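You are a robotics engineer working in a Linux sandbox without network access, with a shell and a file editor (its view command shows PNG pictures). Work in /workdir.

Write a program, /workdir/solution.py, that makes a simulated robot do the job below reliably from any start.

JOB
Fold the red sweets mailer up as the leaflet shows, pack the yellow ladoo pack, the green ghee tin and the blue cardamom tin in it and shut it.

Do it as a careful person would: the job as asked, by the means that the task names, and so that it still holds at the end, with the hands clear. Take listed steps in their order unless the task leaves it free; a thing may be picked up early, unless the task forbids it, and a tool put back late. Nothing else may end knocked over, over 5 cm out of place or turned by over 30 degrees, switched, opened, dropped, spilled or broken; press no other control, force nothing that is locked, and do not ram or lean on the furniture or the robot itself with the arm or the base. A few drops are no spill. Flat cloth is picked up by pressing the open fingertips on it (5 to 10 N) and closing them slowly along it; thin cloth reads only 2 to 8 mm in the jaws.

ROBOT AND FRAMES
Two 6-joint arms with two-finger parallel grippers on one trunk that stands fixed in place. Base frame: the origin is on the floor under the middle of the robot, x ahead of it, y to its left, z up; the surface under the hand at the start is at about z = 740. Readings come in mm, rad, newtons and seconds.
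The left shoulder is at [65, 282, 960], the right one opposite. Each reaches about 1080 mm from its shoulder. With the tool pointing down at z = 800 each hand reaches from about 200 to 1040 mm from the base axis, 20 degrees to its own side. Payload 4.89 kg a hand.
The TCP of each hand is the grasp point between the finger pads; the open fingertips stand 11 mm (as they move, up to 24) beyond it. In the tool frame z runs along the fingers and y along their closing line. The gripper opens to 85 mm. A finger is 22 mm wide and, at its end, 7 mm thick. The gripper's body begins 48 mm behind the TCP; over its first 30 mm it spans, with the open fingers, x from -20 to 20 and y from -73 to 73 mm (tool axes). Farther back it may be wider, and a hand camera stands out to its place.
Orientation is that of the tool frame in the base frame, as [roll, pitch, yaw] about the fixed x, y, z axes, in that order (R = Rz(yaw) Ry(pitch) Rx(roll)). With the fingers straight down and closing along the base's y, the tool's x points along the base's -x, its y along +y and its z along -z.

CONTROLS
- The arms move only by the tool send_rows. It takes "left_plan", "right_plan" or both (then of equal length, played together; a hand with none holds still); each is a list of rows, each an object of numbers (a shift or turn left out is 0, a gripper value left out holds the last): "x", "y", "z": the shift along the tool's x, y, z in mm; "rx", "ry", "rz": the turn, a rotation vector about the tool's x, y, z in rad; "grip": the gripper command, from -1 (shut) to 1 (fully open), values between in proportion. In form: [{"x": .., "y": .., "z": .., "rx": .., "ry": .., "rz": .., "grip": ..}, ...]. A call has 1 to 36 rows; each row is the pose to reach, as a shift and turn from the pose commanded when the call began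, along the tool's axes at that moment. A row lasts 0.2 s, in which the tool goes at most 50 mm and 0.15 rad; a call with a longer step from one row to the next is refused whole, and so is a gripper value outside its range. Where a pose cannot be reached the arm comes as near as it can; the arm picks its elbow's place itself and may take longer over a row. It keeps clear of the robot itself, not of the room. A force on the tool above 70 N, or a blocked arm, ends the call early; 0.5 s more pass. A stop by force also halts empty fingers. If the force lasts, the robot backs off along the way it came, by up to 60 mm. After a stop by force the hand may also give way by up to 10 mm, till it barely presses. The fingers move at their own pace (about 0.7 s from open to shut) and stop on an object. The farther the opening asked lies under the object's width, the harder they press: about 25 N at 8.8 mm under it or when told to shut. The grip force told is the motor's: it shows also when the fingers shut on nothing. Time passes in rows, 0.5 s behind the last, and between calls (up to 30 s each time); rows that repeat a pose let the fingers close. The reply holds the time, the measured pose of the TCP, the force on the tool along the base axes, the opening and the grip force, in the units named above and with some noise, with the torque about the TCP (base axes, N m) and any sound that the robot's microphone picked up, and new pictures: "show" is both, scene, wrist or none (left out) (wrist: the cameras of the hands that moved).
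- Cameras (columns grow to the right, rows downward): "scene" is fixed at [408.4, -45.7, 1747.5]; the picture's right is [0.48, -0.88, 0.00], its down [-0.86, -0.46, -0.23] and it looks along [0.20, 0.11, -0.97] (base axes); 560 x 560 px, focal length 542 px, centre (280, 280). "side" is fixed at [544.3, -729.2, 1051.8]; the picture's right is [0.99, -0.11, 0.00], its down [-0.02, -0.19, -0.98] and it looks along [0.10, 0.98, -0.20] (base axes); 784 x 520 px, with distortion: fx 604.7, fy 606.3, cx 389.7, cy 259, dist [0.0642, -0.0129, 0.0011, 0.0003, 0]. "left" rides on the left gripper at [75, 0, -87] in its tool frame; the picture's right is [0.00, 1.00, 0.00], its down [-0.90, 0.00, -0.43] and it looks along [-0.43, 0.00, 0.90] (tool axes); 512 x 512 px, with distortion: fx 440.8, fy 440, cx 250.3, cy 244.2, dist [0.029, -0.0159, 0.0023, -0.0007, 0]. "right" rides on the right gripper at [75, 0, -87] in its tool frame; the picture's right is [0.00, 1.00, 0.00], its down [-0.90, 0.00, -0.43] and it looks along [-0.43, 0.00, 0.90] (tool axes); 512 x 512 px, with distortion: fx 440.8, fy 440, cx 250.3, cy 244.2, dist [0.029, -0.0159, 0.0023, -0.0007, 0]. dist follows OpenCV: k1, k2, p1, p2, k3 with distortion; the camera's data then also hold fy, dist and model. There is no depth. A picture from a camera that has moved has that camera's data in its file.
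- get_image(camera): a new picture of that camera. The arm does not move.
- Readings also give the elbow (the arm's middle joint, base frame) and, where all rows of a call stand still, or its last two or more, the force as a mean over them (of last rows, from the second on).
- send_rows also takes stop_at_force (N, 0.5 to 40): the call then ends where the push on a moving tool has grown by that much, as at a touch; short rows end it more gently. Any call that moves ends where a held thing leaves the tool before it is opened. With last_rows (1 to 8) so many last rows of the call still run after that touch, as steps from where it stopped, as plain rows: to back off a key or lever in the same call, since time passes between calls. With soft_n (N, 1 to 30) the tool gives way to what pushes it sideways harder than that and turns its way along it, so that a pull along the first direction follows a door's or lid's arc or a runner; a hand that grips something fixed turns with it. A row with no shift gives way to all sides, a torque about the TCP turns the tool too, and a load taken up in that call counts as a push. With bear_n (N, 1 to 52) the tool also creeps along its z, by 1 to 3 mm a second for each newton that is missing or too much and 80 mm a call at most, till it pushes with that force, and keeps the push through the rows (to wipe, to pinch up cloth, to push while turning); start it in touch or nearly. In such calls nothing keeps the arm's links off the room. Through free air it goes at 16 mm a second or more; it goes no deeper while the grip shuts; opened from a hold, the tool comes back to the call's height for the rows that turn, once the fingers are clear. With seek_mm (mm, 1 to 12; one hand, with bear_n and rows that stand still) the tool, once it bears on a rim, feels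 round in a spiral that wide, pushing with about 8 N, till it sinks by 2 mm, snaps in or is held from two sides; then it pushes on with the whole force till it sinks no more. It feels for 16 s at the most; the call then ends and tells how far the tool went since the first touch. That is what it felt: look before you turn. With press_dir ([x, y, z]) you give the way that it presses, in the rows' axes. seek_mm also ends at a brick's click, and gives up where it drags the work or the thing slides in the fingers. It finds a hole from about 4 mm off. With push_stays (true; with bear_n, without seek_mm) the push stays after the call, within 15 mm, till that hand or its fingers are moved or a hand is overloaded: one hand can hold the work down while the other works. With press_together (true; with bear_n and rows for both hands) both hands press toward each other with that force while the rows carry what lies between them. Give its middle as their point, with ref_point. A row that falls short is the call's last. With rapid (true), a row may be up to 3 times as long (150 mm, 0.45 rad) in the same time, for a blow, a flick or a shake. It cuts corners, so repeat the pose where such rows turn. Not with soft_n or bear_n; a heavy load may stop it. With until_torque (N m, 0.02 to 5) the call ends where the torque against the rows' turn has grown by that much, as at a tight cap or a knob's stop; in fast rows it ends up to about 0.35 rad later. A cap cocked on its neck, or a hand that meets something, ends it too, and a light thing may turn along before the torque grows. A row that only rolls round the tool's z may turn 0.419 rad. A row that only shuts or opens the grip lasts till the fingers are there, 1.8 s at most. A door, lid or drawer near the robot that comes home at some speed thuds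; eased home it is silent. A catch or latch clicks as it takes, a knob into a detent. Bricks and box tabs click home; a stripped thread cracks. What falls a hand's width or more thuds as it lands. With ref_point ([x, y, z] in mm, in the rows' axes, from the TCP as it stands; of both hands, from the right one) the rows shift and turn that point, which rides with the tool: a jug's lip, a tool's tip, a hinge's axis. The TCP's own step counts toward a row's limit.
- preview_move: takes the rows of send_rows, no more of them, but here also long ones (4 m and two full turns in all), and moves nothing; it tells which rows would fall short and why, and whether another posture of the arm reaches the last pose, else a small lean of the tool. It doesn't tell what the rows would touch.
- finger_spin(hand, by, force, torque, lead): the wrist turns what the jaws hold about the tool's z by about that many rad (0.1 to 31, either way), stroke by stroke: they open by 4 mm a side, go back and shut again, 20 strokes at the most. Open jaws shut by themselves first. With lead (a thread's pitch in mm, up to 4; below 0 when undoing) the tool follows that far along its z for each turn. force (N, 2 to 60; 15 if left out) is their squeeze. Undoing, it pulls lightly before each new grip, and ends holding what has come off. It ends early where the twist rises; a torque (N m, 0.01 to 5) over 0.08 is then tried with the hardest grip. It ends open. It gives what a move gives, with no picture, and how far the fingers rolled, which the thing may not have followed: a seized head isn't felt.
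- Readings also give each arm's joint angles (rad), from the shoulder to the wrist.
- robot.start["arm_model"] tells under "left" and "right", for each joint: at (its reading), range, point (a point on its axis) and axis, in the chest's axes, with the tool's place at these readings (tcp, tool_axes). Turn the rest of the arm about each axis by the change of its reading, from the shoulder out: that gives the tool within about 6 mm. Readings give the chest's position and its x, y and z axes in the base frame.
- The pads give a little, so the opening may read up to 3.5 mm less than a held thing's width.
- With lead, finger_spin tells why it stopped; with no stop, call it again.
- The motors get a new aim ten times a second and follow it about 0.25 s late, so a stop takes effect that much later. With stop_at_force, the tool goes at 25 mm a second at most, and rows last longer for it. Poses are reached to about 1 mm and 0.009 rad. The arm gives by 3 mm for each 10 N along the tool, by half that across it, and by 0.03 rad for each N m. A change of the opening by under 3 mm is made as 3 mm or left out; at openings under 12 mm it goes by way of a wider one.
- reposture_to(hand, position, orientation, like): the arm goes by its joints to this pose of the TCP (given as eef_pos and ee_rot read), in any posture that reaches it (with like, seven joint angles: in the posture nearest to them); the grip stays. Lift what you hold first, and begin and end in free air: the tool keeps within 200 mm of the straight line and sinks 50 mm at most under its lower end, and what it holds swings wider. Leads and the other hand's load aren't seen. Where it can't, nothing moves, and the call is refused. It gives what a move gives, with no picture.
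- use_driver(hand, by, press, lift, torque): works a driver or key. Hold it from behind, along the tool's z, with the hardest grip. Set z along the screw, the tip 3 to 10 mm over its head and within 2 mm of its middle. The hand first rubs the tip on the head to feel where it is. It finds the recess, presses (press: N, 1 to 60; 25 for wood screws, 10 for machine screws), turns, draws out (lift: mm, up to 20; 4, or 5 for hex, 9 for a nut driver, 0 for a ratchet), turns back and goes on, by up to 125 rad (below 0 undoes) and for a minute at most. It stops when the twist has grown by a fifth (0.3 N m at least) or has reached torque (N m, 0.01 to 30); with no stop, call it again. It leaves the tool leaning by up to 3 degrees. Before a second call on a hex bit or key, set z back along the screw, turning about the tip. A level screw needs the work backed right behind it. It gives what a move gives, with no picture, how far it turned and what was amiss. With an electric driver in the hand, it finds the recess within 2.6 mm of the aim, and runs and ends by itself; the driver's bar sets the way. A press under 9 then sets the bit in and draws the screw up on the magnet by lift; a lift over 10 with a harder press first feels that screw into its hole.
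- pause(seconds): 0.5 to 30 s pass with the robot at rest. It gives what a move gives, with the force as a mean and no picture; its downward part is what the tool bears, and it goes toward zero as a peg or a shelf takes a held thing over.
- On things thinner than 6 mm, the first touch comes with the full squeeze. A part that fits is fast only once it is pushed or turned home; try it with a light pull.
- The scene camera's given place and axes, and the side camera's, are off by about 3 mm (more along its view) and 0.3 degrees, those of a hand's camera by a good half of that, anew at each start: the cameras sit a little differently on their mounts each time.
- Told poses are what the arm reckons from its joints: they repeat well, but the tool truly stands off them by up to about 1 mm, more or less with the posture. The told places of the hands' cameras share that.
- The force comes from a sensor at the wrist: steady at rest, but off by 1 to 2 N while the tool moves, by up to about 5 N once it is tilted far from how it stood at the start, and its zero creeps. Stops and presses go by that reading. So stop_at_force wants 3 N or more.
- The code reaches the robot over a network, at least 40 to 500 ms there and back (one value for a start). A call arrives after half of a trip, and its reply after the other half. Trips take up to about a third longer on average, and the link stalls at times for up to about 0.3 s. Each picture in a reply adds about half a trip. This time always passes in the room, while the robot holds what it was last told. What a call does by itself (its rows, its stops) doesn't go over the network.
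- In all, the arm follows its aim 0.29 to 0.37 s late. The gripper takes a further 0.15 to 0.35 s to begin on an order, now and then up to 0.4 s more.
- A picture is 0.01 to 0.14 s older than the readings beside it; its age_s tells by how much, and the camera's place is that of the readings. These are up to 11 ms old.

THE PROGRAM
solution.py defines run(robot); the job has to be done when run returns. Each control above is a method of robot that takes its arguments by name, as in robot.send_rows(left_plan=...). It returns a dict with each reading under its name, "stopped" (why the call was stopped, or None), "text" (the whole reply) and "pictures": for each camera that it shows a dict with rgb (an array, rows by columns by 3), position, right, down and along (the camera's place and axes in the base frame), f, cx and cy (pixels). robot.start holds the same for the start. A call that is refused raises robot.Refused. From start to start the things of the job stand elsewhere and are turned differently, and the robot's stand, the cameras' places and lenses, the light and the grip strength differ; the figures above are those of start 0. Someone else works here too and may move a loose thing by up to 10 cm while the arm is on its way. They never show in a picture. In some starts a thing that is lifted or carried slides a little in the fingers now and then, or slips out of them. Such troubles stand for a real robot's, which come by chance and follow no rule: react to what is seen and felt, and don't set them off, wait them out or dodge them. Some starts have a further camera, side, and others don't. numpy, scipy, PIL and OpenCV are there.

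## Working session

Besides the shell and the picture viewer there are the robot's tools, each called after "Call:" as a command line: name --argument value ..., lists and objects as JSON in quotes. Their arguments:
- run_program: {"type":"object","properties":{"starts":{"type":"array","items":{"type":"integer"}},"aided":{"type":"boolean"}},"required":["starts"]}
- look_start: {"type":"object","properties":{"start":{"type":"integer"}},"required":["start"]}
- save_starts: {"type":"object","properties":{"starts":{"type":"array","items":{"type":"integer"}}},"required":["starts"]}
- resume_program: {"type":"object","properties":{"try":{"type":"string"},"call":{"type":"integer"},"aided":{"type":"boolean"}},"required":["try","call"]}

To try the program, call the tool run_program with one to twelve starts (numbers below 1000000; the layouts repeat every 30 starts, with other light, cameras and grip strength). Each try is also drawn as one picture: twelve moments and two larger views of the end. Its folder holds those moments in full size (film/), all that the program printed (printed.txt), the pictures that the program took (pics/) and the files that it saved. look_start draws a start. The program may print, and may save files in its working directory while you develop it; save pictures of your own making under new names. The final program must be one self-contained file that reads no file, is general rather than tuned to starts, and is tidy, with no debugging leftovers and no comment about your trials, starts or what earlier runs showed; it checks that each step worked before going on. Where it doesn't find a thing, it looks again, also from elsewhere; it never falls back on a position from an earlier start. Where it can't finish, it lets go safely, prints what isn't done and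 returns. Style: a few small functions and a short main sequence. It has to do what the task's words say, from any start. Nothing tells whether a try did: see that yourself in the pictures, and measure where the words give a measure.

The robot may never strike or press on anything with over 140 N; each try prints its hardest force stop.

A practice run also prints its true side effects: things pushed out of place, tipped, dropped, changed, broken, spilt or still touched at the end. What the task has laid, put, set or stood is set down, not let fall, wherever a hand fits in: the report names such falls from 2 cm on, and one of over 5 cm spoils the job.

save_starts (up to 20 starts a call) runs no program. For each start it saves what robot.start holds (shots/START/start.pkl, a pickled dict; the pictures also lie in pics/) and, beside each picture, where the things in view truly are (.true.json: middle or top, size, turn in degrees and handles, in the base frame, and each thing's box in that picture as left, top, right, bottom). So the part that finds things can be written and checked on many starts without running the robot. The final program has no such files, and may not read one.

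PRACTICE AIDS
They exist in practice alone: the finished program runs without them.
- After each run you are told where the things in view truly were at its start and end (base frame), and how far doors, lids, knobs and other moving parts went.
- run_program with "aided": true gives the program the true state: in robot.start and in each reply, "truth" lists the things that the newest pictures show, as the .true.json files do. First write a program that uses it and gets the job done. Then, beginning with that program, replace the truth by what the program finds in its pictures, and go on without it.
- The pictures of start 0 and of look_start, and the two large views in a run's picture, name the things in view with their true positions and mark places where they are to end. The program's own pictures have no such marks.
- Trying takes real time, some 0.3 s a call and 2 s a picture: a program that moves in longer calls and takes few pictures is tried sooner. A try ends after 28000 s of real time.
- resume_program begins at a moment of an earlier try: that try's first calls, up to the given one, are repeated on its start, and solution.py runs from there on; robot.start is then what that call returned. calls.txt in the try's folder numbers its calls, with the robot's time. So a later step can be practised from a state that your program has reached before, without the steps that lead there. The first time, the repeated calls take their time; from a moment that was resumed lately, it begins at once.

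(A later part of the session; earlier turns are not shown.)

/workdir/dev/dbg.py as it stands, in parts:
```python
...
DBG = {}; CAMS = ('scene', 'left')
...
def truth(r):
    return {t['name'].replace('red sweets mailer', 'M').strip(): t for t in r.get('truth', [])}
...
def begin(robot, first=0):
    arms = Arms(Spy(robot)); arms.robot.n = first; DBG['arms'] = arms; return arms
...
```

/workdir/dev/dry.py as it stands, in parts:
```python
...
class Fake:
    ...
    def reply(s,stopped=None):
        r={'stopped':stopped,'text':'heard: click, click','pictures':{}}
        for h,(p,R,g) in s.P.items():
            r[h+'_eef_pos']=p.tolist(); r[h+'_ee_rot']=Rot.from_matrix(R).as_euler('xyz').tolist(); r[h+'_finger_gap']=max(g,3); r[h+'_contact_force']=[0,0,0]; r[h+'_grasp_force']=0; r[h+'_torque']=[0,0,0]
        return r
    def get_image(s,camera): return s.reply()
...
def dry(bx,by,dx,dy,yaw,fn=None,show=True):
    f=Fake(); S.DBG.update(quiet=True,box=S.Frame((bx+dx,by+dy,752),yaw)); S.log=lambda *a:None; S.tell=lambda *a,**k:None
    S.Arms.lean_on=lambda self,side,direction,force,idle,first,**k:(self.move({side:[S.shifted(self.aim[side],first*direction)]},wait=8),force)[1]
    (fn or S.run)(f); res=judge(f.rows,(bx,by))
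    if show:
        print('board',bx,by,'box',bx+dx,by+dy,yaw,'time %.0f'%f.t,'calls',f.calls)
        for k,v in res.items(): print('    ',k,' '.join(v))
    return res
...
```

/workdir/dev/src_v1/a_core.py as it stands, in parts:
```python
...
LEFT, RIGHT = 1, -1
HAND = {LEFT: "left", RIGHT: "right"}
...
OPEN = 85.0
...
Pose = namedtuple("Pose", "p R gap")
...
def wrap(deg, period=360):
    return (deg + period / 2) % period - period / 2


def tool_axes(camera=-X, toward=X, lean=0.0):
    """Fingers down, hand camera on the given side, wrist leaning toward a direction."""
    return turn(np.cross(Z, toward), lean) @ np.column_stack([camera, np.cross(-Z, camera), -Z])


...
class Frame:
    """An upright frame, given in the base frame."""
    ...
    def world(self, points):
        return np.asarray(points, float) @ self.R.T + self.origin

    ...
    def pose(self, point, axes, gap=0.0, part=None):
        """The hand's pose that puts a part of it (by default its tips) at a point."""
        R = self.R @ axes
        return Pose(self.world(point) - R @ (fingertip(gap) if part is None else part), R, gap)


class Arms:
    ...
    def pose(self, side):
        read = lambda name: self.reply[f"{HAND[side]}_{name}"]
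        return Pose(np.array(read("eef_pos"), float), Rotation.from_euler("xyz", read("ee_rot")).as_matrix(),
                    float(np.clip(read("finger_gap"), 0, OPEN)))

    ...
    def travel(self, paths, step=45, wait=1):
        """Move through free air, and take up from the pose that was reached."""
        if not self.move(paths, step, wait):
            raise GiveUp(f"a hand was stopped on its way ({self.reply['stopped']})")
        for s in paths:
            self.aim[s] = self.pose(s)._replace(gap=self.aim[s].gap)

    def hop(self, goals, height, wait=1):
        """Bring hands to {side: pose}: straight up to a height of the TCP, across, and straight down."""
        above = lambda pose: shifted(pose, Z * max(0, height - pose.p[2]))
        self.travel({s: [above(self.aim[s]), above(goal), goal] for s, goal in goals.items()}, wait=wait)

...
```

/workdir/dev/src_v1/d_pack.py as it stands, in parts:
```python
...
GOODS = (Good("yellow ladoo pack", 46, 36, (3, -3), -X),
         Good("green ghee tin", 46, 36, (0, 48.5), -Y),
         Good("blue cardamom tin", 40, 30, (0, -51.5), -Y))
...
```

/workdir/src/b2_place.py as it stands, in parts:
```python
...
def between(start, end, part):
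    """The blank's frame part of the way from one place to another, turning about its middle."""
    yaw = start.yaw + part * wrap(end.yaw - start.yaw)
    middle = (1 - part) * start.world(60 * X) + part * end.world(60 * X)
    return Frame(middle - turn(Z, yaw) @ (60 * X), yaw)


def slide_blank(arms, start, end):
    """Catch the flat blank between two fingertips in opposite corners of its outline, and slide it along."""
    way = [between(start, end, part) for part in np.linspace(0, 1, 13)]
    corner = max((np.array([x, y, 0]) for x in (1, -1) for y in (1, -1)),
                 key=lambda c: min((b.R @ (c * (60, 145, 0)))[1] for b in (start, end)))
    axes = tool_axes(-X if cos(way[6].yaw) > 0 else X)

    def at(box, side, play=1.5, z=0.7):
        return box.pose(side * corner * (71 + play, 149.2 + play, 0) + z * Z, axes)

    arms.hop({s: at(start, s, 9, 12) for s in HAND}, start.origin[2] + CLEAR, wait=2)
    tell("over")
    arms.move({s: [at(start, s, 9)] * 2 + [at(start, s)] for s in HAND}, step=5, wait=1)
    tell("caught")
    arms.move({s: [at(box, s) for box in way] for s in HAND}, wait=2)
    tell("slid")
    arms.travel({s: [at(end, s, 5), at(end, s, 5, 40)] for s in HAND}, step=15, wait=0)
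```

```bash
cd /workdir && cat src/e_lid.py dev/dbg.py dev/m1.py mk.sh
```

```text
# ---------------------------------------------------------------- shutting the lid

def on_lid(lid, point):
    """A point given for the upright lid (X outward, Z from its crease), with the lid turned forward by an angle."""
    return np.array([59.5, 0, 64.5]) + turn(Y, -lid) @ point


def at_wing(box, side, wing=0, lid=0, gap=0.0, off=0):
    """The hand at the outer corner of a wing, or a distance off it."""
    ray = turn(Z, side * wing) @ (side * Y)
    axes = turn(Y, -lid) @ tool_axes(ray, ray, 22)
    return box.pose(on_lid(lid, side * 82 * Y + 42 * ray + 73 * Z) - off * axes[:, 2], axes, gap)


def take_wings(arms, box, lid):
    """Pinch both wings of a lid that leans at about an angle, and set the lid upright by them."""
    def astride(side, off):
        return shifted(at_wing(box, side, gap=70, off=off), -box.R @ X * 82 * sin(lid))

    arms.travel({s: [shifted(astride(s, 50), box.R @ Y * s * 50), astride(s, 50)] for s in HAND}, wait=0)
    arms.move({s: [astride(s, 0)] + [at_wing(box, s, gap=16)] * 3 for s in HAND}, step=12, wait=1)
    arms.move({s: [at_wing(box, s)] for s in HAND}, wait=4)
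    log("gap", arms.pose(LEFT).gap, arms.pose(RIGHT).gap)
    tell("pinched")


def leave_wing(arms, box, side, wing, lid):
    arms.move({side: [at_wing(box, side, wing, lid, 14)]}, wait=3)
    off = at_wing(box, side, wing, lid, 14, 32)
    arms.travel({side: [off, off, shifted(off, box.R @ Y * side * 75)]}, step=25, wait=0)


def crease_tuck(arms, box, lid=-20):
    """Pinch the tuck flap and turn it forward about its crease."""
    def at(tuck, gap=0.0, height=35):
        spot = on_lid(lid, 114.6 * Z + turn(Y, -tuck) @ (15 * Y + height * Z))
        return box.pose(spot, turn(Y, -lid - tuck) @ tool_axes(Y), gap)

    above = at(0, 80, 75)
    arms.hop({LEFT: above}, above.p[2], wait=0)
    arms.move({LEFT: [at(0, 80)]}, step=20, wait=1)
    arms.move({LEFT: [at(0)]}, wait=4)
    log("gap", arms.pose(LEFT).gap)
    tell("pinched")
    arms.move({LEFT: [at(a) for a in range(8, 105, 8)]}, step=15, wait=2)
    tell("104")
    arms.move({LEFT: [at(a) for a in range(96, 47, -8)] + [at(48, 30)] * 4 + [at(48, 30, 85)]}, step=15)
    tell("off")
    retire(arms, box, LEFT)


def sink_wings(arms, box):
    """Roll both pinched wings in, and lower the lid by them till they are inside the side walls."""
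    arms.move({s: [at_wing(box, s, a) for a in range(8, 97, 8)] for s in HAND}, wait=2)
    tell("rolled")
    arms.move({s: [at_wing(box, s, 96, a) for a in range(6, 43, 6)] for s in HAND}, wait=2)
    tell("sunk")


def tuck_in(arms, box):
    """Take the lid over from the wings, steer the tuck flap behind the front wall and press the lid home."""
    def astride(lid, tuck, gap=None):
        top = on_lid(lid, np.array([1.5, -20, 86]))
        chord = top - on_lid(lid, 114.6 * Z + turn(Y, -tuck) @ np.array([1.5, -20, 30]))
        lean, gap = (0, gap) if gap else (np.degrees(np.arctan2(chord[2], chord[0])), np.linalg.norm(chord))
        axes = tool_axes(-Y, -X, lean)
        return box.pose(top, axes, gap, fingertip(gap, np.sign(axes[0, 1])))

    def backstop(x, y, z):
        return box.pose((x, y, z), tool_axes(Y, X + Y, 30))

    leave_wing(arms, box, RIGHT, 96, 42)
    tell("R off")
    arms.hop({RIGHT: shifted(astride(42, 50), 15 * Z)}, box.origin[2] + 200, wait=0)
    arms.move({RIGHT: [astride(42, 50)]}, wait=1)
    tell("R on top")
    leave_wing(arms, box, LEFT, 96, 42)
    tell("L off")
    arms.move({RIGHT: [astride(48, 54), astride(54, 60)]})
    arms.travel({LEFT: [backstop(90, 190, 110), backstop(85, 20, 45)]}, step=30, wait=0)
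    arms.move({LEFT: [backstop(70, 10, 45)]}, wait=1)
    tell("backstop")
    arms.move({RIGHT: [astride(54, a) for a in range(66, 127, 6)]}, wait=2)
    tell("114")
    arms.move({RIGHT: [astride(a, 126) for a in (58, 62, 66, 70)]}, wait=2)
    tell("70")
    arms.move({RIGHT: [astride(70, 90), astride(72, 60), astride(74, 0, 62)]}, wait=1)
    tell("open")
    arms.move({RIGHT: [astride(a, 0, 62) for a in (78, 82, 86)]}, step=5, wait=1)
    tell("86")
    arms.bear(RIGHT, -Z, 12, wait=8)
    tell("home")


# ---- debug
import os
DBG = {}; CAMS = ('scene', 'left')
def log(*a):
    print('  ', *[np.round(x, 1).tolist() if isinstance(x, (np.ndarray, float, np.floating)) else x for x in a])
def truth(r):
    return {t['name'].replace('red sweets mailer', 'M').strip(): t for t in r.get('truth', [])}
class Spy:
    def __init__(s, robot): s.r = robot; s.n = 0; s.start = robot.start; s.Refused = getattr(robot, 'Refused', Exception)
    def __getattr__(s, name):
        f = getattr(s.r, name)
        def g(**k):
            r = f(**k); s.n += 1
            extra = [l for l in r.get('text', '').split('\n') if l and not l.startswith(('t:', 'left_', 'right_', 'chest', 'left joints', 'right joints', 'truth', 'stops so far'))]
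            if extra and name != 'get_image' and not DBG.get('quiet') and not (len(extra) == 1 and 'as much as was asked' in extra[0]): print(f'   msg[{s.n}]:', ' | '.join(extra)[:260])
            if 'passed its limit' in str(r.get('stopped')): raise GiveUp('force stop')
            return r
        return g
def tell(label, cams=None):
    arms = DBG['arms']
    if DBG.get('quiet'): return print(f'[{arms.robot.n}] {label}')
    T = {}
    for c in cams or CAMS: T.update(truth(arms.robot.get_image(camera=c)))
    DBG['T'] = T
    ang = ' '.join(f"{''.join(w[0] for w in n.split()[1:]) if n != 'M lid' else 'lid'}={t['now']:.0f}" for n, t in sorted(T.items()) if 'now' in t and abs(t['now']) > 1.5)
    if DBG.get('only'): ang = ' '.join(a for a in ang.split() if a.split('=')[0] in DBG['only'])
    m = T.get('M', {})
    hs = ' '.join(f"{HAND[h][0].upper()}{np.round(arms.force(h), 0).astype(int).tolist()}" for h in HAND).replace(', ', ',')
    print(f"[{arms.robot.n}] {label}: M{[int(v) for v in m.get('centre', [])]} y{m.get('yaw')} t{m.get('tilt')} {ang} | {hs}".replace(', ', ','))
def begin(robot, first=0):
    arms = Arms(Spy(robot)); arms.robot.n = first; DBG['arms'] = arms; return arms
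def true_box(cams=None):
    if 'box' in DBG: return DBG['box']
    tell('box', cams); m = DBG['M'] = DBG['T'].get('M') or DBG['M']; return Frame((*m['centre'][:2], 752), m['yaw'] + 90)


def true_good(good):
    tell('good', ('scene', 'side')); t = DBG['T'].get(good.name)
    return Frame((*t['centre'][:2], 752), wrap(t['yaw'], 180) if 'ladoo' in good.name else 0)


def run(robot):
    globals()['CAMS'] = ('scene',)
    arms = begin(robot); box = true_box(('scene', 'side'))
    retire(arms, box, LEFT, RIGHT)
    hold(arms, box, LEFT, (35, 14), 28); tell('held')
    fold_over(arms, box, FRONT_WALL, 142); box = true_box()
    fold_front_ear(arms, box, RIGHT); tell('rest')
    fold_over(arms, box, BACK_EAR[RIGHT], 170); tell('rest')
    retire(arms, box, LEFT, RIGHT); box = true_box()
    hold(arms, box, RIGHT, (30, -25), 20)
    fold_front_ear(arms, box, LEFT); tell('rest')
    fold_over(arms, box, BACK_EAR[LEFT], 170); tell('rest')
    retire(arms, box, LEFT); box = true_box()
    hold(arms, box, RIGHT, (-8, -30), 15)
    raise_back_wall(arms, box); tell('held')
    tilt_lid_back(arms, box, RIGHT); box = true_box()
    press_ears(arms, box, RIGHT)
    let_go(arms, LEFT); retire(arms, box, LEFT); box = true_box()
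    stand_wall(arms, box, LEFT); box = true_box()
    roll_wall(arms, box, LEFT, lambda: ease(arms, RIGHT))
    retire(arms, box, LEFT, RIGHT); box = true_box()
    hold(arms, box, LEFT, (0, 22), 15)
    stand_wall(arms, box, RIGHT); box = true_box()
    roll_wall(arms, box, RIGHT)
    retire(arms, box, LEFT, RIGHT); box = true_box()
    for good in GOODS:
        pack(arms, box, good, Frame(box.world((80, -350, 0)), 0) if 'box' in DBG else true_good(good))
    retire(arms, box, RIGHT); box = true_box()
    crease_tuck(arms, box)
    take_wings(arms, box, -18)
    box = Frame((570, 120, 752), 0)
    arms.move({s: [at_wing(box, s)] for s in HAND}, step=12, wait=1); tell('moved')
    sink_wings(arms, box)
    tuck_in(arms, box)
    retire(arms, box, LEFT, RIGHT)
    tell('end', ('scene', 'side', 'left', 'right'))
#!/bin/bash
cat src/*.py dev/dbg.py "$@" > solution.py; python3 -m py_compile solution.py; date
```

```bash
cd /workdir && cat rect.py dev/cam.py dev/dry.py dev/arm.py mont.py; ls runs | tail -5; ls runs/041_start0 runs/041_start0/pics | head -30
```

```text
import json,numpy as np,cv2
from PIL import Image
P='runs/003_start0/pics/'
def crop(f,box,s=3):
    i=Image.open(P+f).crop(box).rotate(180); i=i.resize((480,480),Image.LANCZOS); return Image.eval(i,lambda v:min(255,int(v*1.5)))
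c=[crop('014_right.png',(235,285,385,435)),crop('014_right.png',(90,285,240,435)),crop('009_right.png',(228,280,378,430)),crop('009_right.png',(85,280,235,430)),crop('016_right.png',(228,288,402,462)),crop('013_right.png',(228,288,402,462)),crop('010_right.png',(226,288,400,462)),crop('013_right.png',(290,120,510,340))]
W=Image.new('RGB',(480*4,960))
for k,i in enumerate(c): W.paste(i,((k%4)*480,(k//4)*480))
W.save('v/a.png')
def project(cam,X):
    d=X-np.array(cam['position'])
    x=d@np.array(cam['right']);y=d@np.array(cam['down']);z=d@np.array(cam['along'])
    x=x/z;y=y/z
    if 'dist' in cam:
        k1,k2,p1,p2,k3=cam['dist'];r2=x*x+y*y;g=1+k1*r2+k2*r2**2+k3*r2**3
        x,y=x*g+2*p1*x*y+p2*(r2+2*x*x),y*g+p1*(r2+2*y*y)+2*p2*x*y
    return cam['f']*x+cam['cx'],cam.get('fy',cam['f'])*y+cam['cy']
S=3
a=np.radians(1.0)
u,v=np.meshgrid(np.arange(250,-250,-1/S),np.arange(310,-140,-1/S))
X=np.stack([600+v*np.cos(a)-u*np.sin(a),219+v*np.sin(a)+u*np.cos(a),0*u+755],-1)
out=np.zeros(u.shape+(3,),np.uint8)
for f in ['008_left','001_left','002_left','003_left','005_left','006_left']:
    cam=json.load(open(P+f+'.json'));im=np.array(Image.open(P+f+'.png').convert('RGB'))
    x,y=project(cam,X)
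    o=cv2.remap(im,x.astype('f4'),y.astype('f4'),cv2.INTER_CUBIC)
    m=(x>0)&(x<511)&(y>0)&(y<511)&((y<305)|((x>105)&(x<395)))
    if f=='003_left': m&=(u>0)&(v<122)
    if f=='005_left': m&=(u<0)&(v<122)
    if f=='006_left': m&=(v>122)
    out[m]=o[m]
for g in range(-240,250,20):
    x=int((250-g)*S); cv2.line(out,(x,0),(x,12),(0,255,255),1); cv2.putText(out,str(g),(x-12,24),0,0.4,(0,255,255))
for g in range(-140,310,20):
    y=int((310-g)*S); cv2.line(out,(0,y),(12,y),(0,255,255),1); cv2.putText(out,str(g),(14,y+4),0,0.4,(0,255,255))
Image.fromarray(out).save('v/b.png')
r=out.astype(int); m=((r[...,0]>1.7*r[...,1])&(r[...,0]>70)&(r[...,2]>0.7*r[...,1])).astype('u1')
cs,_=cv2.findContours(m,cv2.RETR_LIST,cv2.CHAIN_APPROX_NONE)
for c in sorted(cs,key=cv2.contourArea)[::-1][:6]:
    p=cv2.approxPolyDP(c,2.0,True)[:,0]
    print([(round(310-y/S,1),round(250-x/S,1)) for x,y in p.tolist()])
import numpy as np
def project(cam,X):
    d=X-np.array(cam['position'])
    x=d@np.array(cam['right']);y=d@np.array(cam['down']);z=d@np.array(cam['along'])
    x=x/z;y=y/z
    if 'dist' in cam:
        k1,k2,p1,p2,k3=cam['dist'];r2=x*x+y*y;g=1+k1*r2+k2*r2**2+k3*r2**3
        x,y=x*g+2*p1*x*y+p2*(r2+2*x*x),y*g+p1*(r2+2*y*y)+2*p2*x*y
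    return cam['f']*x+cam['cx'],cam.get('fy',cam['f'])*y+cam['cy']
"""fast dry run: python3 -m dev.dry bx by dx dy yaw ...  (board centre, box offset, yaw)"""
import sys, pickle, numpy as np
from scipy.spatial.transform import Rotation as Rot
import solution as S
START=pickle.load(open('/workdir/shots/0/start.pkl','rb'))
def nrm(v): return v/np.linalg.norm(v,axis=-1,keepdims=True)
def geom(s,p,R,gap):
    z=R[:,:,2]; W=p-242*z; base=np.array([60,420*s,960.]); d=W-base; r=np.hypot(d[:,0],d[:,1])
    phi=np.arctan2(d[:,1],d[:,0])+s*np.arcsin(np.clip(112/r,-1,1))
    n=np.stack([-np.sin(phi),np.cos(phi),0*phi],1); u=np.stack([np.cos(phi),np.sin(phi),0*phi],1)
    a5=nrm(np.cross(z,n)); c4=W-100*a5; e=c4-base; a=(e*u).sum(1); b=e[:,2]; D=np.hypot(a,b)
    q3=np.arccos(np.clip((D*D-425**2-392**2)/(2*425*392),-1,1)); q2=np.arctan2(a,b)-np.arctan2(392*np.sin(q3),425+392*np.cos(q3))
    q4=np.degrees(q2+q3-np.arctan2((a5*u).sum(1),a5[:,2]))+90; q5=np.degrees(np.arccos((n*z).sum(1)))
    x=R[:,:,0]; q6=np.degrees(np.unwrap(np.arctan2((np.cross(-a5,x)*z).sum(1),(-a5*x).sum(1))))
    m={'far':817-D,'q2':np.degrees(q2)+95,'q3':164-np.degrees(q3),'q4':np.minimum(q4+66,273-q4),'q5':np.minimum(q5,180-q5)-10,'q6':175-abs(q6),'r':r-130}
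    lat=n*s; sh=base-138*lat; el=base+425*(u*np.sin(q2)[:,None]+[0,0,1]*np.cos(q2)[:,None])+7*lat; c3=c4+127*lat
    out=[]
    def cap(nm,A,B,rr,k):
        for t in np.linspace(0,1,k): out.append((nm,A+(B-A)*t+0*p,rr))
    T=lambda x,y,zz:p+R[:,:,0]*x+R[:,:,1]*np.reshape(y,(-1,1))+z*np.reshape(zz,(-1,1))
    cap('base',base-[0,0,160],base,65,4); cap('shoulder',base,sh,60,4); cap('upper',sh,el-130*lat,56,14); cap('elbow',el-130*lat,el,58,4); cap('fore',el,c3,42,12)
    cap('w1',c3,c4,42,4); cap('w2',c4+(c4-W)*0.15,W,42,4); cap('w3',W-15*z,p-110*z,42,5); cap('cam',T(45,0,-120),T(84,0,-100),20,3); cap('box',T(-42,0,-110),T(-42,0,-95),20,2)
    wide=gap>40
    for y in (1,-1):
        cap('link',T(0,y*np.where(wide,55,45),-70),T(0,y*np.where(wide,55,12),-25),20,3); cap('tip',T(0,y*(gap/2+3),-20),T(0,y*(gap/2+3),np.where(wide,5,14)),11,3)
    return m,np.array([o[0] for o in out]),np.stack([o[1] for o in out],1),np.array([o[2] for o in out])
class Fake:
    Refused=Exception
    def __init__(s):
        s.start=START
        s.P={h:(np.array(s.start[h+'_eef_pos']),Rot.from_euler('xyz',s.start[h+'_ee_rot']).as_matrix(),85.) for h in ('left','right')}
        s.t=0; s.rows=[]; s.calls=0
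    def reply(s,stopped=None):
        r={'stopped':stopped,'text':'heard: click, click','pictures':{}}
        for h,(p,R,g) in s.P.items():
            r[h+'_eef_pos']=p.tolist(); r[h+'_ee_rot']=Rot.from_matrix(R).as_euler('xyz').tolist(); r[h+'_finger_gap']=max(g,3); r[h+'_contact_force']=[0,0,0]; r[h+'_grasp_force']=0; r[h+'_torque']=[0,0,0]
        return r
    def get_image(s,camera): return s.reply()
    def send_rows(s,left_plan=None,right_plan=None,**k):
        pl={h:p for h,p in (('left',left_plan),('right',right_plan)) if p}; P0=dict(s.P); n=len(next(iter(pl.values())))
        f=sys._getframe(); who=[]
        while f:
            if f.f_code.co_filename.endswith('solution.py') and f.f_code.co_name not in('move','travel','hop','touch','bear','g','lean_on','run'): who.append(f.f_code.co_name)
            f=f.f_back
        key='>'.join(who[::-1])
        if 'stop_at_force' in k: n=max(1,n//2)
        for i in range(n):
            for h,p in pl.items():
                r=p[i]; p0,R0,_=P0[h]
                new=(p0+R0@[r['x'],r['y'],r['z']],R0@Rot.from_rotvec([r['rx'],r['ry'],r['rz']]).as_matrix(),(r['grip']+1)*42.5)
                assert np.linalg.norm(new[0]-s.P[h][0])<50.01 and np.trace(new[1]@s.P[h][1].T)>1+2*np.cos(0.1501)
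                s.P[h]=new
            s.rows.append((key,dict(s.P)))
        s.t+=0.2*n+0.8; s.calls+=1
        return s.reply('force' if 'stop_at_force' in k else None)
def judge(rows,board,lim=20):
    keys=np.array([r[0] for r in rows]); G={}; res={}
    def note(kind,v,what=None,limit=lim):
        for k in dict.fromkeys(keys):
            i=np.flatnonzero(keys==k); j=i[v[i].argmin()]
            if v[j]<limit: res.setdefault(str(k),[]).append(f"{kind}={v[j]:.0f}"+(f"({what(j)})" if what else ''))
    for h,s in (('left',1),('right',-1)):
        G[h]=m,N,C,r=geom(s,*[np.array([x[1][h][k] for x in rows]) for k in range(3)])
        for k,v in m.items(): note(h[0].upper()+k,v,limit=lim if k in('far','r') else 5)
        a=np.isin(N,('base','shoulder','upper')); b=~a&~np.isin(N,('elbow','fore'))
        d=np.linalg.norm(C[:,a,None]-C[:,None,b],axis=3)-r[a][:,None]-r[b]
        note(h[0].upper()+'self',d.min((1,2)),lambda j:N[b][d[j].min(0).argmin()],5)
        b=~np.isin(N,('base','shoulder')); c=C[:,b]
        for nm,d in (('plate',np.hypot(np.maximum(0,c[...,0]-205),np.maximum(0,c[...,2]-800))-r[b]),('pole',np.hypot(c[...,0]-60,c[...,1])-r[b]-20),
                     ('leaflet',(board[0]+262+0.577*(np.minimum(c[...,2],1060)-740)-c[...,0])*0.866-r[b]+np.maximum(0,c[...,2]-1060)),('table',np.where(np.isin(N[b],('tip','link')),99,c[...,2]-752-r[b]))):
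            note(h[0].upper()+nm,d.min(1),lambda j:N[b][d[j].argmin()],10 if nm=='table' else lim)
    (_,N,A,r),(_,_,B,_)=G['left'],G['right']; k=~np.isin(N,('base','shoulder')); N=N[k]; r=r[k]
    d=np.linalg.norm(A[:,k,None].astype('f4')-B[:,None,k].astype('f4'),axis=3)-r[:,None]-r
    note('arms',d.min((1,2)),lambda j:'/'.join(N[list(np.unravel_index(d[j].argmin(),d[j].shape))]),12)
    return res
def dry(bx,by,dx,dy,yaw,fn=None,show=True):
    f=Fake(); S.DBG.update(quiet=True,box=S.Frame((bx+dx,by+dy,752),yaw)); S.log=lambda *a:None; S.tell=lambda *a,**k:None
    S.Arms.lean_on=lambda self,side,direction,force,idle,first,**k:(self.move({side:[S.shifted(self.aim[side],first*direction)]},wait=8),force)[1]
    (fn or S.run)(f); res=judge(f.rows,(bx,by))
    if show:
        print('board',bx,by,'box',bx+dx,by+dy,yaw,'time %.0f'%f.t,'calls',f.calls)
        for k,v in res.items(): print('    ',k,' '.join(v))
    return res
if __name__=='__main__':
    a=list(map(float,sys.argv[1:]))
    for i in range(0,len(a),5): dry(*a[i:i+5])
import pickle, numpy as np
from scipy.spatial.transform import Rotation as Rot
M = pickle.load(open('/workdir/shots/0/start.pkl','rb'))['arm_model']
J = [0,1,3,4,5,6]
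def fk(h,q):
    m=M[h]; R=np.eye(3); t=np.zeros(3); pts=[]; axs=[]
    for k,j in enumerate(J):
        p=np.array(m['point'][j]); a=np.array(m['axis'][j]); a/=np.linalg.norm(a)
        pts.append(R@p+t+[0,0,960]); axs.append(R@a)
        Q=Rot.from_rotvec(a*(q[k]-m['at'][j])).as_matrix()
        t=t+R@(p-Q@p); R=R@Q
    return R@np.array(m['tcp'])+t+[0,0,960], R@np.array(m['tool_axes']).T, np.array(pts), np.array(axs)
def home(h): return np.array([M[h]['at'][j] for j in J])
def ik(h,p,R,q=None):
    q=home(h) if q is None else q.copy(); lim=np.array([M[h]['range'][j] for j in J])
    for i in range(200):
        p0,R0,pts,axs=fk(h,q)
        e=np.r_[(p-p0)/300,Rot.from_matrix(R@R0.T).as_rotvec()]
        if np.linalg.norm(e)<1e-4: break
        Jm=np.array([np.r_[np.cross(a,p0-c)/300,a] for c,a in zip(pts,axs)]).T
        d=np.linalg.solve(Jm.T@Jm+1e-3*np.eye(6),Jm.T@e); d*=min(1,0.2/np.abs(d).max())
        q=np.clip(q+d,lim[:,0],lim[:,1])
    return q,np.linalg.norm(e)
def spheres(h,q,gap=0):
    p,R,c,a=fk(h,q); s=1 if h=='left' else -1; lat=a[1]*s; out=[]
    def cap(n,A,B,r):
        for t in np.linspace(0,1,max(2,int(np.linalg.norm(B-A)/20))): out.append((n,A+(B-A)*t,r))
    cap('base',c[0]-[0,0,160],c[0],65); cap('shoulder',c[0],c[1],60)
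    cap('upper',c[1],c[2]-lat*130,56); cap('elbow',c[2]-lat*130,c[2],58); cap('fore',c[2],c[3],42)
    cap('w1',c[3],c[4],42); W=c[5]+(c[5]-p)/np.linalg.norm(c[5]-p)*100
    cap('w2',c[4]+(c[4]-W)*0.15,W,42); cap('w3',W+(W-c[5])*0.15,p-R[:,2]*110,42)
    cap('cam',p+R@[45,0,-120],p+R@[84,0,-100],20); cap('box',p+R@[-42,0,-110],p+R@[-42,0,-95],20)
    for y in (1,-1):
        w=55 if gap>40 else 45
        cap('link',p+R@[0,y*w,-70],p+R@[0,y*(55 if gap>40 else 12),-25],20); cap('tip',p+R@[0,y*(gap/2+3),-20],p+R@[0,y*(gap/2+3),5 if gap>40 else 14],11)
    return out
def clearance(A,B):
    a=np.array([s[1] for s in A]);b=np.array([s[1] for s in B])
    d=np.linalg.norm(a[:,None]-b[None],axis=2)-np.array([s[2] for s in A])[:,None]-np.array([s[2] for s in B])[None]
    i,j=np.unravel_index(d.argmin(),d.shape); return round(float(d[i,j])),A[i][0],B[j][0]
def selfclear(S):
    return clearance([s for s in S if s[0] in('base','shoulder','upper')],[s for s in S if s[0] in('w1','w2','w3','cam','box','link','tip')])
import sys
from PIL import Image, ImageDraw
def mont(files,out,cols=3,scale=1.0):
    ims=[Image.open(f).convert('RGB') for f in files]
    ims=[i.resize((int(i.width*scale),int(i.height*scale)),Image.LANCZOS) for i in ims]
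    w=max(i.width for i in ims);h=max(i.height for i in ims)
    cols=min(cols,len(ims))
    W=Image.new('RGB',(w*cols,h*((len(ims)+cols-1)//cols)))
    for k,i in enumerate(ims):
        ImageDraw.Draw(i).text((3,3),files[k].split('/')[-1],fill=(0,255,255))
        W.paste(i,((k%cols)*w,(k//cols)*h))
    W.save(out)
if __name__=='__main__':
    mont(sys.argv[4:],sys.argv[1],int(sys.argv[2]),float(sys.argv[3]))
037_start0
038_start0
039_start0
040_start0
041_start0
runs/041_start0:
calls.txt
film
film.png
pics
printed.txt
solution.py

runs/041_start0/pics:
416_side.json
416_side.png
419_scene.json
419_scene.png
420_side.json
420_side.png
423_scene.json
423_scene.png
424_side.json
424_side.png
427_scene.json
427_scene.png
428_side.json
428_side.png
432_scene.json
432_scene.png
433_side.json
433_side.png
435_scene.json
435_scene.png
436_side.json
```

View /workdir/start0/pics/000_scene.png

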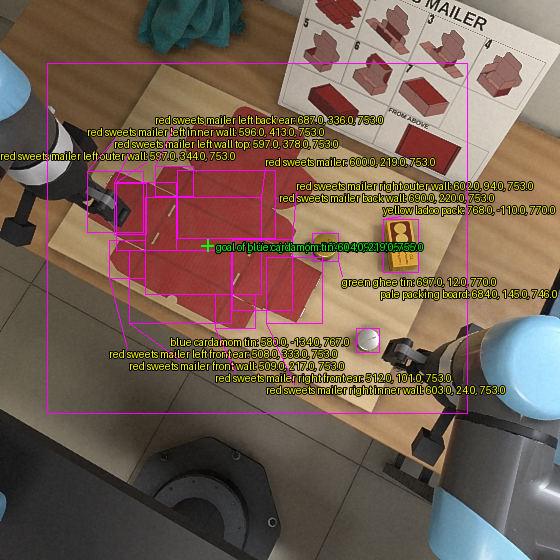

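```bash
cd /workdir && cat runs/041_start0/pics/419_scene.json; echo; ls shots/1 shots/1/pics; python3 - <<'E'
import json,glob
for s in range(30):
    T={}
    for f in glob.glob(f'shots/{s}/pics/*.true.json'):
        d=json.load(open(f))
        for t in (d if isinstance(d,list) else d.get('things',d.get('truth'))): T[t['name']]=t
    g=lambda n:(T[n]['centre'][:2],T[n].get('yaw'),T[n].get('tilt')) if n in T else None
    print(s,'B',g('pale packing board'),'M',g('red sweets mailer'),'L',g('yellow ladoo pack'),'G',g('green ghee tin'),'C',g('blue cardamom tin'))
E
```

```text
{"position": [408.4, -45.7, 1747.5], "right": [0.4774, -0.8787, 0.0], "down": [-0.8554, -0.4648, -0.2285], "along": [0.2008, 0.1091, -0.9735], "f": 542.1, "cx": 280.0, "cy": 280.0, "age_s": 0.071}
shots/1:
pics
start.pkl

shots/1/pics:
000_left.json
000_left.png
000_left.true.json
000_right.json
000_right.png
000_right.true.json
000_scene.json
000_scene.png
000_scene.true.json
000_side.json
000_side.png
000_side.true.json
0 B ([684.0, 145.0], -89.0, 0) M ([600.0, 219.0], -89.0, 0) L ([768.0, -110.0], 34.0, 0) G ([697.0, 12.0], 160.0, 0) C ([580.0, -134.0], -45.0, 0)
1 B ([545.0, 159.0], -90.0, 0) M ([537.0, 248.0], -150.0, 0) L ([626.0, -101.0], 171.0, 0) G ([472.0, -160.0], 9.0, 0) C ([402.0, 13.0], 16.0, 0)
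2 B None M ([530.0, 260.0], -82.0, 0) L ([688.0, -162.0], -65.0, 0) G ([545.0, -219.0], 60.0, 0) C ([419.0, -77.0], -25.0, 0)
3 B ([524.0, 150.0], -90.0, 0) M ([445.0, 250.0], -107.0, 0) L ([559.0, -184.0], -87.0, 0) G ([590.0, -48.0], -143.0, 0) C ([351.0, -177.0], -26.0, 0)
4 B None M ([449.0, 128.0], -91.0, 0) L ([557.0, -266.0], 72.0, 0) G ([398.0, -222.0], 42.0, 0) C ([441.0, -142.0], 105.0, 0)
5 B ([522.0, 64.0], -90.0, 0) M ([439.0, 138.0], -90.0, 0) L ([607.0, -160.0], 36.0, 0) G ([496.0, -148.0], 122.0, 0) C ([432.0, -302.0], 179.0, 87)
6 B ([578.0, 116.0], -90.0, 0) M ([481.0, 203.0], -79.0, 0) L ([660.0, -119.0], -103.0, 0) G ([457.0, -211.0], 139.0, 0) C ([439.0, -107.0], 79.0, 0)
7 B ([581.0, 198.0], -91.0, 0) M ([522.0, 244.0], -73.0, 0) L ([443.0, -63.0], -27.0, 0) G ([442.0, -161.0], -164.0, 19) C ([705.0, -26.0], 17.0, 0)
8 B ([524.0, 0.0], -90.0, 0) M ([441.0, 75.0], -90.0, 0) L ([386.0, -351.0], -128.0, 12) G ([553.0, -235.0], -85.0, 0) C ([539.0, -327.0], 112.0, 0)
9 B ([632.0, 43.0], -90.0, 0) M ([549.0, 118.0], -90.0, 0) L ([602.0, -255.0], -43.0, 0) G ([470.0, -268.0], -84.0, 0) C ([515.0, -158.0], -143.0, 0)
10 B ([580.0, 73.0], -92.0, 0) M ([550.0, 220.0], -129.0, 0) L ([688.0, -159.0], -96.0, 0) G ([567.0, -224.0], -115.0, 0) C ([575.0, -147.0], 56.0, 0)
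11 B ([634.0, 110.0], -91.0, 0) M ([552.0, 186.0], -91.0, 0) L ([718.0, -103.0], 78.0, 0) G ([605.0, -98.0], -152.0, 0) C ([699.0, -244.0], -26.0, 31)
12 B ([524.0, 150.0], -90.0, 0) M ([441.0, 225.0], -90.0, 0) L ([513.0, -209.0], 41.0, 11) G ([542.0, -9.0], 4.0, 0) C ([381.0, -73.0], -95.0, 0)
13 B None M ([502.0, 209.0], -81.0, 0) L ([421.0, -193.0], -111.0, 0) G ([664.0, -198.0], -169.0, 0) C ([666.0, -93.0], -33.0, 0)
14 B ([624.0, 100.0], -90.0, 0) M ([620.0, 177.0], 23.0, 0) L ([698.0, -202.0], -179.0, 0) G ([500.0, -234.0], 7.0, 0) C ([505.0, -78.0], -129.0, 0)
15 B ([524.0, 0.0], -90.0, 0) M ([532.0, 87.0], 177.0, 0) L ([560.0, -316.0], 100.0, 0) G ([401.0, -297.0], -107.0, 0) C ([400.0, -220.0], 162.0, 0)
16 B None M ([521.0, 274.0], -112.0, 0) L ([494.0, -62.0], 170.0, 0) G ([684.0, -180.0], -72.0, 0) C ([439.0, -196.0], -163.0, 0)
17 B ([524.0, 150.0], -90.0, 0) M ([461.0, 222.0], -105.0, 0) L ([599.0, -122.0], 20.0, 0) G ([567.0, -208.0], 119.0, 22) C ([457.0, -137.0], 71.0, 0)
18 B None M ([449.0, 163.0], -91.0, 0) L ([630.0, -81.0], -12.0, 0) G ([538.0, -57.0], -171.0, 0) C ([363.0, -45.0], -85.0, 0)
19 B None M ([510.0, 146.0], -90.0, 0) L ([628.0, -160.0], -167.0, 0) G ([697.0, -54.0], 33.0, 0) C ([515.0, -114.0], -28.0, 0)
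20 B ([581.0, 148.0], -91.0, 0) M ([499.0, 224.0], -91.0, 0) L ([641.0, -5.0], 170.0, 0) G ([498.0, -206.0], 168.0, 25) C ([410.0, -166.0], 100.0, 0)
21 B ([674.0, 128.0], -90.0, 0) M ([660.0, 258.0], -35.0, 0) L ([737.0, -28.0], 30.0, 0) G ([544.0, -75.0], 16.0, 0) C ([590.0, 17.0], -123.0, 0)
22 B ([530.0, 69.0], -91.0, 0) M ([449.0, 145.0], -91.0, 0) L ([626.0, -216.0], -45.0, 0) G ([352.0, -204.0], -100.0, 0) C ([539.0, -232.0], -103.0, 0)
23 B ([684.0, 77.0], -90.0, 0) M ([601.0, 151.0], -90.0, 0) L ([666.0, -247.0], -115.0, 0) G ([812.0, -226.0], -20.0, 0) C ([791.0, -152.0], -4.0, 0)
24 B None M ([503.0, 211.0], -89.0, 0) L ([667.0, -141.0], -66.0, 0) G ([466.0, -192.0], 84.0, 0) C ([479.0, -88.0], 63.0, 0)
25 B ([534.0, 163.0], -90.0, 0) M ([425.0, 196.0], -90.0, 0) L ([633.0, -75.0], -118.0, 0) G ([513.0, -193.0], -117.0, 23) C ([391.0, -162.0], 63.0, 0)
26 B ([574.0, 50.0], -90.0, 0) M ([491.0, 125.0], -90.0, 0) L ([602.0, -189.0], 64.0, 0) G ([598.0, -312.0], 79.0, 19) C ([491.0, -218.0], 17.0, 0)
27 B None M ([557.0, 218.0], -90.0, 0) L ([545.0, -213.0], 162.0, 15) G ([660.0, -1.0], -69.0, 0) C ([741.0, 8.0], 139.0, 0)
28 B ([581.0, 150.0], -90.0, 0) M ([498.0, 226.0], -90.0, 0) L ([691.0, -29.0], 122.0, 0) G ([523.0, -39.0], 141.0, 0) C ([572.0, -209.0], -2.0, 87)
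29 B None M ([542.0, 188.0], -60.0, 0) L ([669.0, -228.0], -128.0, 0) G ([415.0, -300.0], -26.0, 0) C ([530.0, -127.0], 52.0, 0)
```

```bash
cd /workdir && cat > dev/m4.py <<'E'


import pickle
SHOTS = []
def snap(arms, label, *cams):
    for c in cams:
        r = arms.robot.get_image(camera=c)
        SHOTS.append(dict(label=label, cam=c, pic=r['pictures'][c], truth=truth(r), hands={s: tuple(arms.pose(s)) for s in HAND}))
    pickle.dump(SHOTS, open('shots.pkl', 'wb'))
def known(name):
    return next(s['truth'][name] for s in SHOTS[::-1] if name in s['truth'])
def blank():
    m = known('M'); return Frame((*m['centre'][:2], 752), m['yaw'] + 90)
def canonical(bx, by):
    x = bx + np.interp(bx, (524, 684), (-62, -80))
    return Frame((x, min(by + 80, x / 2), 752), np.interp(bx, (524, 684), (0, 8)))

def run(robot):
    DBG['quiet'] = True
    arms = begin(robot)
    down = tool_axes(-X, X, 25)
    arms.travel({s: [Pose(np.array([620, 50 + s * 190, 1150.]), down, OPEN)] for s in HAND}, wait=2)
    snap(arms, 'survey', 'left', 'right', 'scene')
    bx, by = known('pale packing board')['centre'][:2]
    for g in GOODS:
        c = known(g.name)['centre']
        arms.travel({RIGHT: [Pose(np.array([c[0], c[1], 752 + 150.]), tool_axes(), OPEN)], LEFT: [Pose(np.array([620, 400, 1100.]), tool_axes(), OPEN)]}, wait=2)
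        snap(arms, g.name, 'right')
    start, end = blank(), canonical(bx, by)
    print('board', bx, by, 'from', start.origin, start.yaw, 'to', end.origin, end.yaw)
    while np.linalg.norm(start.origin - end.origin) > 15 or abs(wrap(end.yaw - start.yaw)) > 4:
        n = int(abs(wrap(end.yaw - start.yaw)) // 61) + 1
        slide_blank(arms, start, between(start, end, 1 / n))
        want = between(start, end, 1 / n)
        arms.hop({s: Pose(np.array([*(want.world(60 * X) + s * 170 * Y)[:2], 1080.]), down, OPEN) for s in HAND}, 900, wait=2)
        snap(arms, 'slid', 'left', 'right')
        start = blank(); print('now', start.origin, start.yaw, 'miss', np.round(start.origin - want.origin), round(wrap(start.yaw - want.yaw)))
        if len(SHOTS) > 16: break
    box = start
    park = {s: box.pose((0, s * 230, 170), tool_axes(s * Y), 0.0) for s in HAND}
    arms.hop(park, 950, wait=2)
    snap(arms, 'park', 'left', 'right', 'scene')
    arms.travel({s: [box.pose((40, s * 150, 230), tool_axes(), 0.0)] for s in HAND}, wait=2)
    snap(arms, 'cal0', 'left', 'right')
    arms.travel({s: [box.pose((40, s * 150, 230), tool_axes(-s * Y), 0.0)] for s in HAND}, wait=2)
    snap(arms, 'cal1', 'left', 'right')
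    print('t', arms.reply['t'])
E
sed -i 's/^    tell("over")\n    arms.move({s: \[at(start/XX/' src/b2_place.py; ./mk.sh dev/m4.py && python3 - <<'E'
import sys; sys.path.insert(0,'/workdir')
import numpy as np, solution as S
from dev import dry
import json,glob
f=None
for s in (0,1,3,10,14,15,21,25):
    T={}
    for fn in glob.glob(f'shots/{s}/pics/*.true.json'):
        d=json.load(open(fn))
        for t in (d if isinstance(d,list) else d.get('things',d.get('truth'))): T[t['name'].replace('red sweets mailer','M').strip()]=t
    bx,by=T['pale packing board']['centre'][:2]
    S.known=lambda n:T[n]
    def snap(arms,label,*c): pass
    S.snap=snap
    st=[S.Frame((*T['M']['centre'][:2],752),T['M']['yaw']+90)]
    S.blank=lambda:st[-1]
    orig=S.slide_blank if not hasattr(S,'_o') else S._o; S._o=orig
    def slide(arms,a,b): orig(arms,a,b); st.append(b)
    S.slide_blank=slide
    print('start',s)
    try: dry.dry(bx,by,0,0,0)
    except KeyError as e: print('key',e)
E
```

```text
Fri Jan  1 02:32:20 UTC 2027
start 0
board 684.0 145.0 from [600. 219. 752.] 1.0 to [604. 225. 752.] 8.0
now [604. 225. 752.] 8.0 miss [0. 0. 0.] 0
key 't'
start 1
board 545.0 159.0 from [537. 248. 752.] -60.0 to [480.6375 239.     752.    ] 1.05
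now [501.57948413 247.59161076 752.        ] -29.474999999999994 miss [0. 0. 0.] 0
now [480.6375 239.     752.    ] 1.0500000000000114 miss [0. 0. 0.] 0
key 't'
start 3
board 524.0 150.0 from [445. 250. 752.] -17.0 to [462. 230. 752.] 0.0
now [462. 230. 752.] 0.0 miss [0. 0. 0.] 0
key 't'
start 10
board 580.0 73.0 from [550. 220. 752.] -39.0 to [511.7 153.  752. ] 2.8000000000000003
now [511.7 153.  752. ] 2.8000000000000114 miss [0. 0. 0.] 0
key 't'
start 14
board 624.0 100.0 from [620. 177. 752.] 113.0 to [550.75 180.   752.  ] 5.0
now [572.63662259 157.29977984 752.        ] 59.0 miss [0. 0. 0.] 0
now [550.75 180.   752.  ] 5.0 miss [0. 0. 0.] 0
key 't'
start 15
board 524.0 0.0 from [532.  87. 752.] 267.0 to [462.  80. 752.] 0.0
now [484.12864677  97.06357622 752.        ] 313.5 miss [0. 0. 0.] 0
now [462.  80. 752.] 360.0 miss [0. 0. 0.] 0
key 't'
start 21
board 674.0 128.0 from [660. 258. 752.] 55.0 to [595.125 208.    752.   ] 7.5
now [595.125 208.    752.   ] 7.5 miss [0. 0. 0.] 0
key 't'
start 25
board 534.0 163.0 from [425. 196. 752.] 0.0 to [470.875  235.4375 752.    ] 0.5
now [470.875  235.4375 752.    ] 0.5 miss [0. 0. 0.] 0
key 't'
```

```bash
cd /workdir && sed -i "s/r={'stopped':stopped,/r={'t':s.t,'stopped':stopped,/" dev/dry.py && cat > dev/dry4.py <<'E'
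import sys; sys.path.insert(0,'/workdir')
import numpy as np, solution as S, pickle
from dev import dry
import json,glob
def truths(s):
    T={}
    for fn in glob.glob(f'/workdir/shots/{s}/pics/*.true.json'):
        d=json.load(open(fn))
        for t in (d if isinstance(d,list) else d.get('things',d.get('truth'))): T[t['name'].replace('red sweets mailer','M').strip()]=t
    return T
if __name__=='__main__':
  orig=S.slide_blank
  for s in map(int,sys.argv[1:]):
    T=truths(s); dry.START=pickle.load(open(f'/workdir/shots/{s}/start.pkl','rb'))
    bx,by=T['pale packing board']['centre'][:2]
    S.known=lambda n:T[n]
    S.snap=lambda *a:None
    st=[S.Frame((*T['M']['centre'][:2],752),T['M']['yaw']+90)]
    S.blank=lambda:st[-1]
    def slide(arms,a,b): orig(arms,a,b); st.append(b)
    S.slide_blank=slide; S.print=lambda *a:None
    print('start',s)
    dry.dry(bx,by,0,0,0)
E
python3 -m dev.dry4 0 1 3 7 10 14 15 21 25
```

```text
start 0
board 684.0 145.0 box 684.0 145.0 0 time 34 calls 12
      Rfar=-28
start 1
board 545.0 159.0 box 545.0 159.0 0 time 50 calls 17
start 3
board 524.0 150.0 box 524.0 150.0 0 time 34 calls 12
start 7
board 581.0 198.0 box 581.0 198.0 0 time 34 calls 12
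start 10
board 580.0 73.0 box 580.0 73.0 0 time 36 calls 12
start 14
board 624.0 100.0 box 624.0 100.0 0 time 55 calls 17
     slide_blank Rfar=-33
start 15
board 524.0 0.0 box 524.0 0.0 0 time 54 calls 17
start 21
board 674.0 128.0 box 674.0 128.0 0 time 37 calls 12
      Rfar=-13
start 25
board 534.0 163.0 box 534.0 163.0 0 time 34 calls 12
```

```bash
cd /workdir && python3 - <<'E'
p='src/b2_place.py'; s=open(p).read()
old=s[s.index("    corner = max("):s.index("    axes = tool_axes(-X if")]
new='''    reach = lambda c: max(np.linalg.norm(box.world(s * c * (60, 145, 0))[:2] - (60, s * 420)) for box in way for s in HAND)
    corner = min((np.array([x, y, 0]) for x in (1, -1) for y in (1, -1)), key=reach)
'''
open(p,'w').write(s.replace(old,new))
p='dev/m4.py'; s=open(p).read()
s=s.replace("box.pose((40, s * 150, 230), tool_axes(), 0.0)","box.pose((30, s * 190, 170), tool_axes(), 0.0)").replace("box.pose((40, s * 150, 230), tool_axes(-s * Y), 0.0)","box.pose((30, s * 170, 170), tool_axes(-s * Y), 0.0)")
open(p,'w').write(s)
E
./mk.sh dev/m4.py; python3 -m dev.dry4 0 1 3 7 10 14 15 21 25 8 11 28
```

```text
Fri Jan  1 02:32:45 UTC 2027
start 0
board 684.0 145.0 box 684.0 145.0 0 time 34 calls 12
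      Rfar=-28
start 1
board 545.0 159.0 box 545.0 159.0 0 time 50 calls 17
start 3
board 524.0 150.0 box 524.0 150.0 0 time 34 calls 12
start 7
board 581.0 198.0 box 581.0 198.0 0 time 34 calls 12
start 10
board 580.0 73.0 box 580.0 73.0 0 time 36 calls 12
start 14
board 624.0 100.0 box 624.0 100.0 0 time 55 calls 17
start 15
board 524.0 0.0 box 524.0 0.0 0 time 54 calls 17
start 21
board 674.0 128.0 box 674.0 128.0 0 time 37 calls 12
      Rfar=-13
start 25
board 534.0 163.0 box 534.0 163.0 0 time 34 calls 12
start 8
board 524.0 0.0 box 524.0 0.0 0 time 35 calls 12
start 11
board 634.0 110.0 box 634.0 110.0 0 time 34 calls 12
start 28
board 581.0 150.0 box 581.0 150.0 0 time 34 calls 12
```

```bash
cd /workdir && python3 - <<'E'
p='dev/m4.py'; s=open(p).read()
s=s.replace("""    down = tool_axes(-X, X, 25)
    arms.travel({s: [Pose(np.array([620, 50 + s * 190, 1150.]), down, OPEN)] for s in HAND}, wait=2)
""","""    down = lambda s, x, y, h: Pose(np.array([x, y + 31 * s, 752 + h - 111.]), tool_axes(-s * Y, s * Y, 25), OPEN)
    arms.travel({s: [down(s, 590, 50 + s * 320, 600)] for s in HAND}, wait=2)
""")
s=s.replace("""{s: Pose(np.array([*(want.world(60 * X) + s * 170 * Y)[:2], 1080.]), down, OPEN) for s in HAND}""","""{s: down(s, *(want.world(60 * X) + s * 170 * Y)[:2], 420) for s in HAND}""")
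open(p,'w').write(s)
E
./mk.sh dev/m4.py; python3 -m dev.dry4 0 1 3 7 10 14 15 21 25 8 11 28
```

```text
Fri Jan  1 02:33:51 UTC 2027
start 0
board 684.0 145.0 box 684.0 145.0 0 time 40 calls 12
      Rq6=-297
start 1
board 545.0 159.0 box 545.0 159.0 0 time 60 calls 17
      Rq6=-311
start 3
board 524.0 150.0 box 524.0 150.0 0 time 41 calls 12
      Lq6=-263 Rq6=-313
start 7
board 581.0 198.0 box 581.0 198.0 0 time 40 calls 12
      Rq6=-309
start 10
board 580.0 73.0 box 580.0 73.0 0 time 42 calls 12
      Rq6=-302
start 14
board 624.0 100.0 box 624.0 100.0 0 time 66 calls 17
      Rq6=-300
start 15
board 524.0 0.0 box 524.0 0.0 0 time 64 calls 17
      Lq6=-283 Rq6=-300
start 21
board 674.0 128.0 box 674.0 128.0 0 time 42 calls 12
      Rq6=-297
start 25
board 534.0 163.0 box 534.0 163.0 0 time 40 calls 12
      Rq6=-312
start 8
board 524.0 0.0 box 524.0 0.0 0 time 40 calls 12
      Lq6=-283 Rq6=-300
start 11
board 634.0 110.0 box 634.0 110.0 0 time 40 calls 12
      Rq6=-299
start 28
board 581.0 150.0 box 581.0 150.0 0 time 40 calls 12
      Rq6=-307
```

```bash
cd /workdir && python3 - <<'E'
p='dev/m4.py'; s=open(p).read()
a=s.index("    park = {s:")
s=s[:a]+'''    arms.travel({s: [box.pose((30, s * 170, 170), tool_axes(-s * Y), 0.0)] for s in HAND}, wait=2)
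    snap(arms, 'cal1', 'left', 'right')
    arms.travel({s: [box.pose((30, s * 190, 170), tool_axes(), 0.0)] for s in HAND}, wait=2)
    snap(arms, 'cal0', 'left', 'right')
    arms.travel({s: [box.pose((0, s * 230, 170), tool_axes(s * Y), 0.0)] for s in HAND}, wait=2)
    snap(arms, 'park', 'left', 'right', 'scene')
    print('t', arms.reply['t'])
'''
open(p,'w').write(s)
E
./mk.sh dev/m4.py; python3 -m dev.dry4 0 1 3 7 10 14 15 21 25 8 11 28
```

```text
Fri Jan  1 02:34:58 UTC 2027
start 0
board 684.0 145.0 box 684.0 145.0 0 time 36 calls 12
start 1
board 545.0 159.0 box 545.0 159.0 0 time 56 calls 17
start 3
board 524.0 150.0 box 524.0 150.0 0 time 36 calls 12
start 7
board 581.0 198.0 box 581.0 198.0 0 time 36 calls 12
start 10
board 580.0 73.0 box 580.0 73.0 0 time 38 calls 12
start 14
board 624.0 100.0 box 624.0 100.0 0 time 62 calls 17
start 15
board 524.0 0.0 box 524.0 0.0 0 time 60 calls 17
start 21
board 674.0 128.0 box 674.0 128.0 0 time 38 calls 12
start 25
board 534.0 163.0 box 534.0 163.0 0 time 35 calls 12
start 8
board 524.0 0.0 box 524.0 0.0 0 time 36 calls 12
start 11
board 634.0 110.0 box 634.0 110.0 0 time 36 calls 12
start 28
board 581.0 150.0 box 581.0 150.0 0 time 36 calls 12
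```

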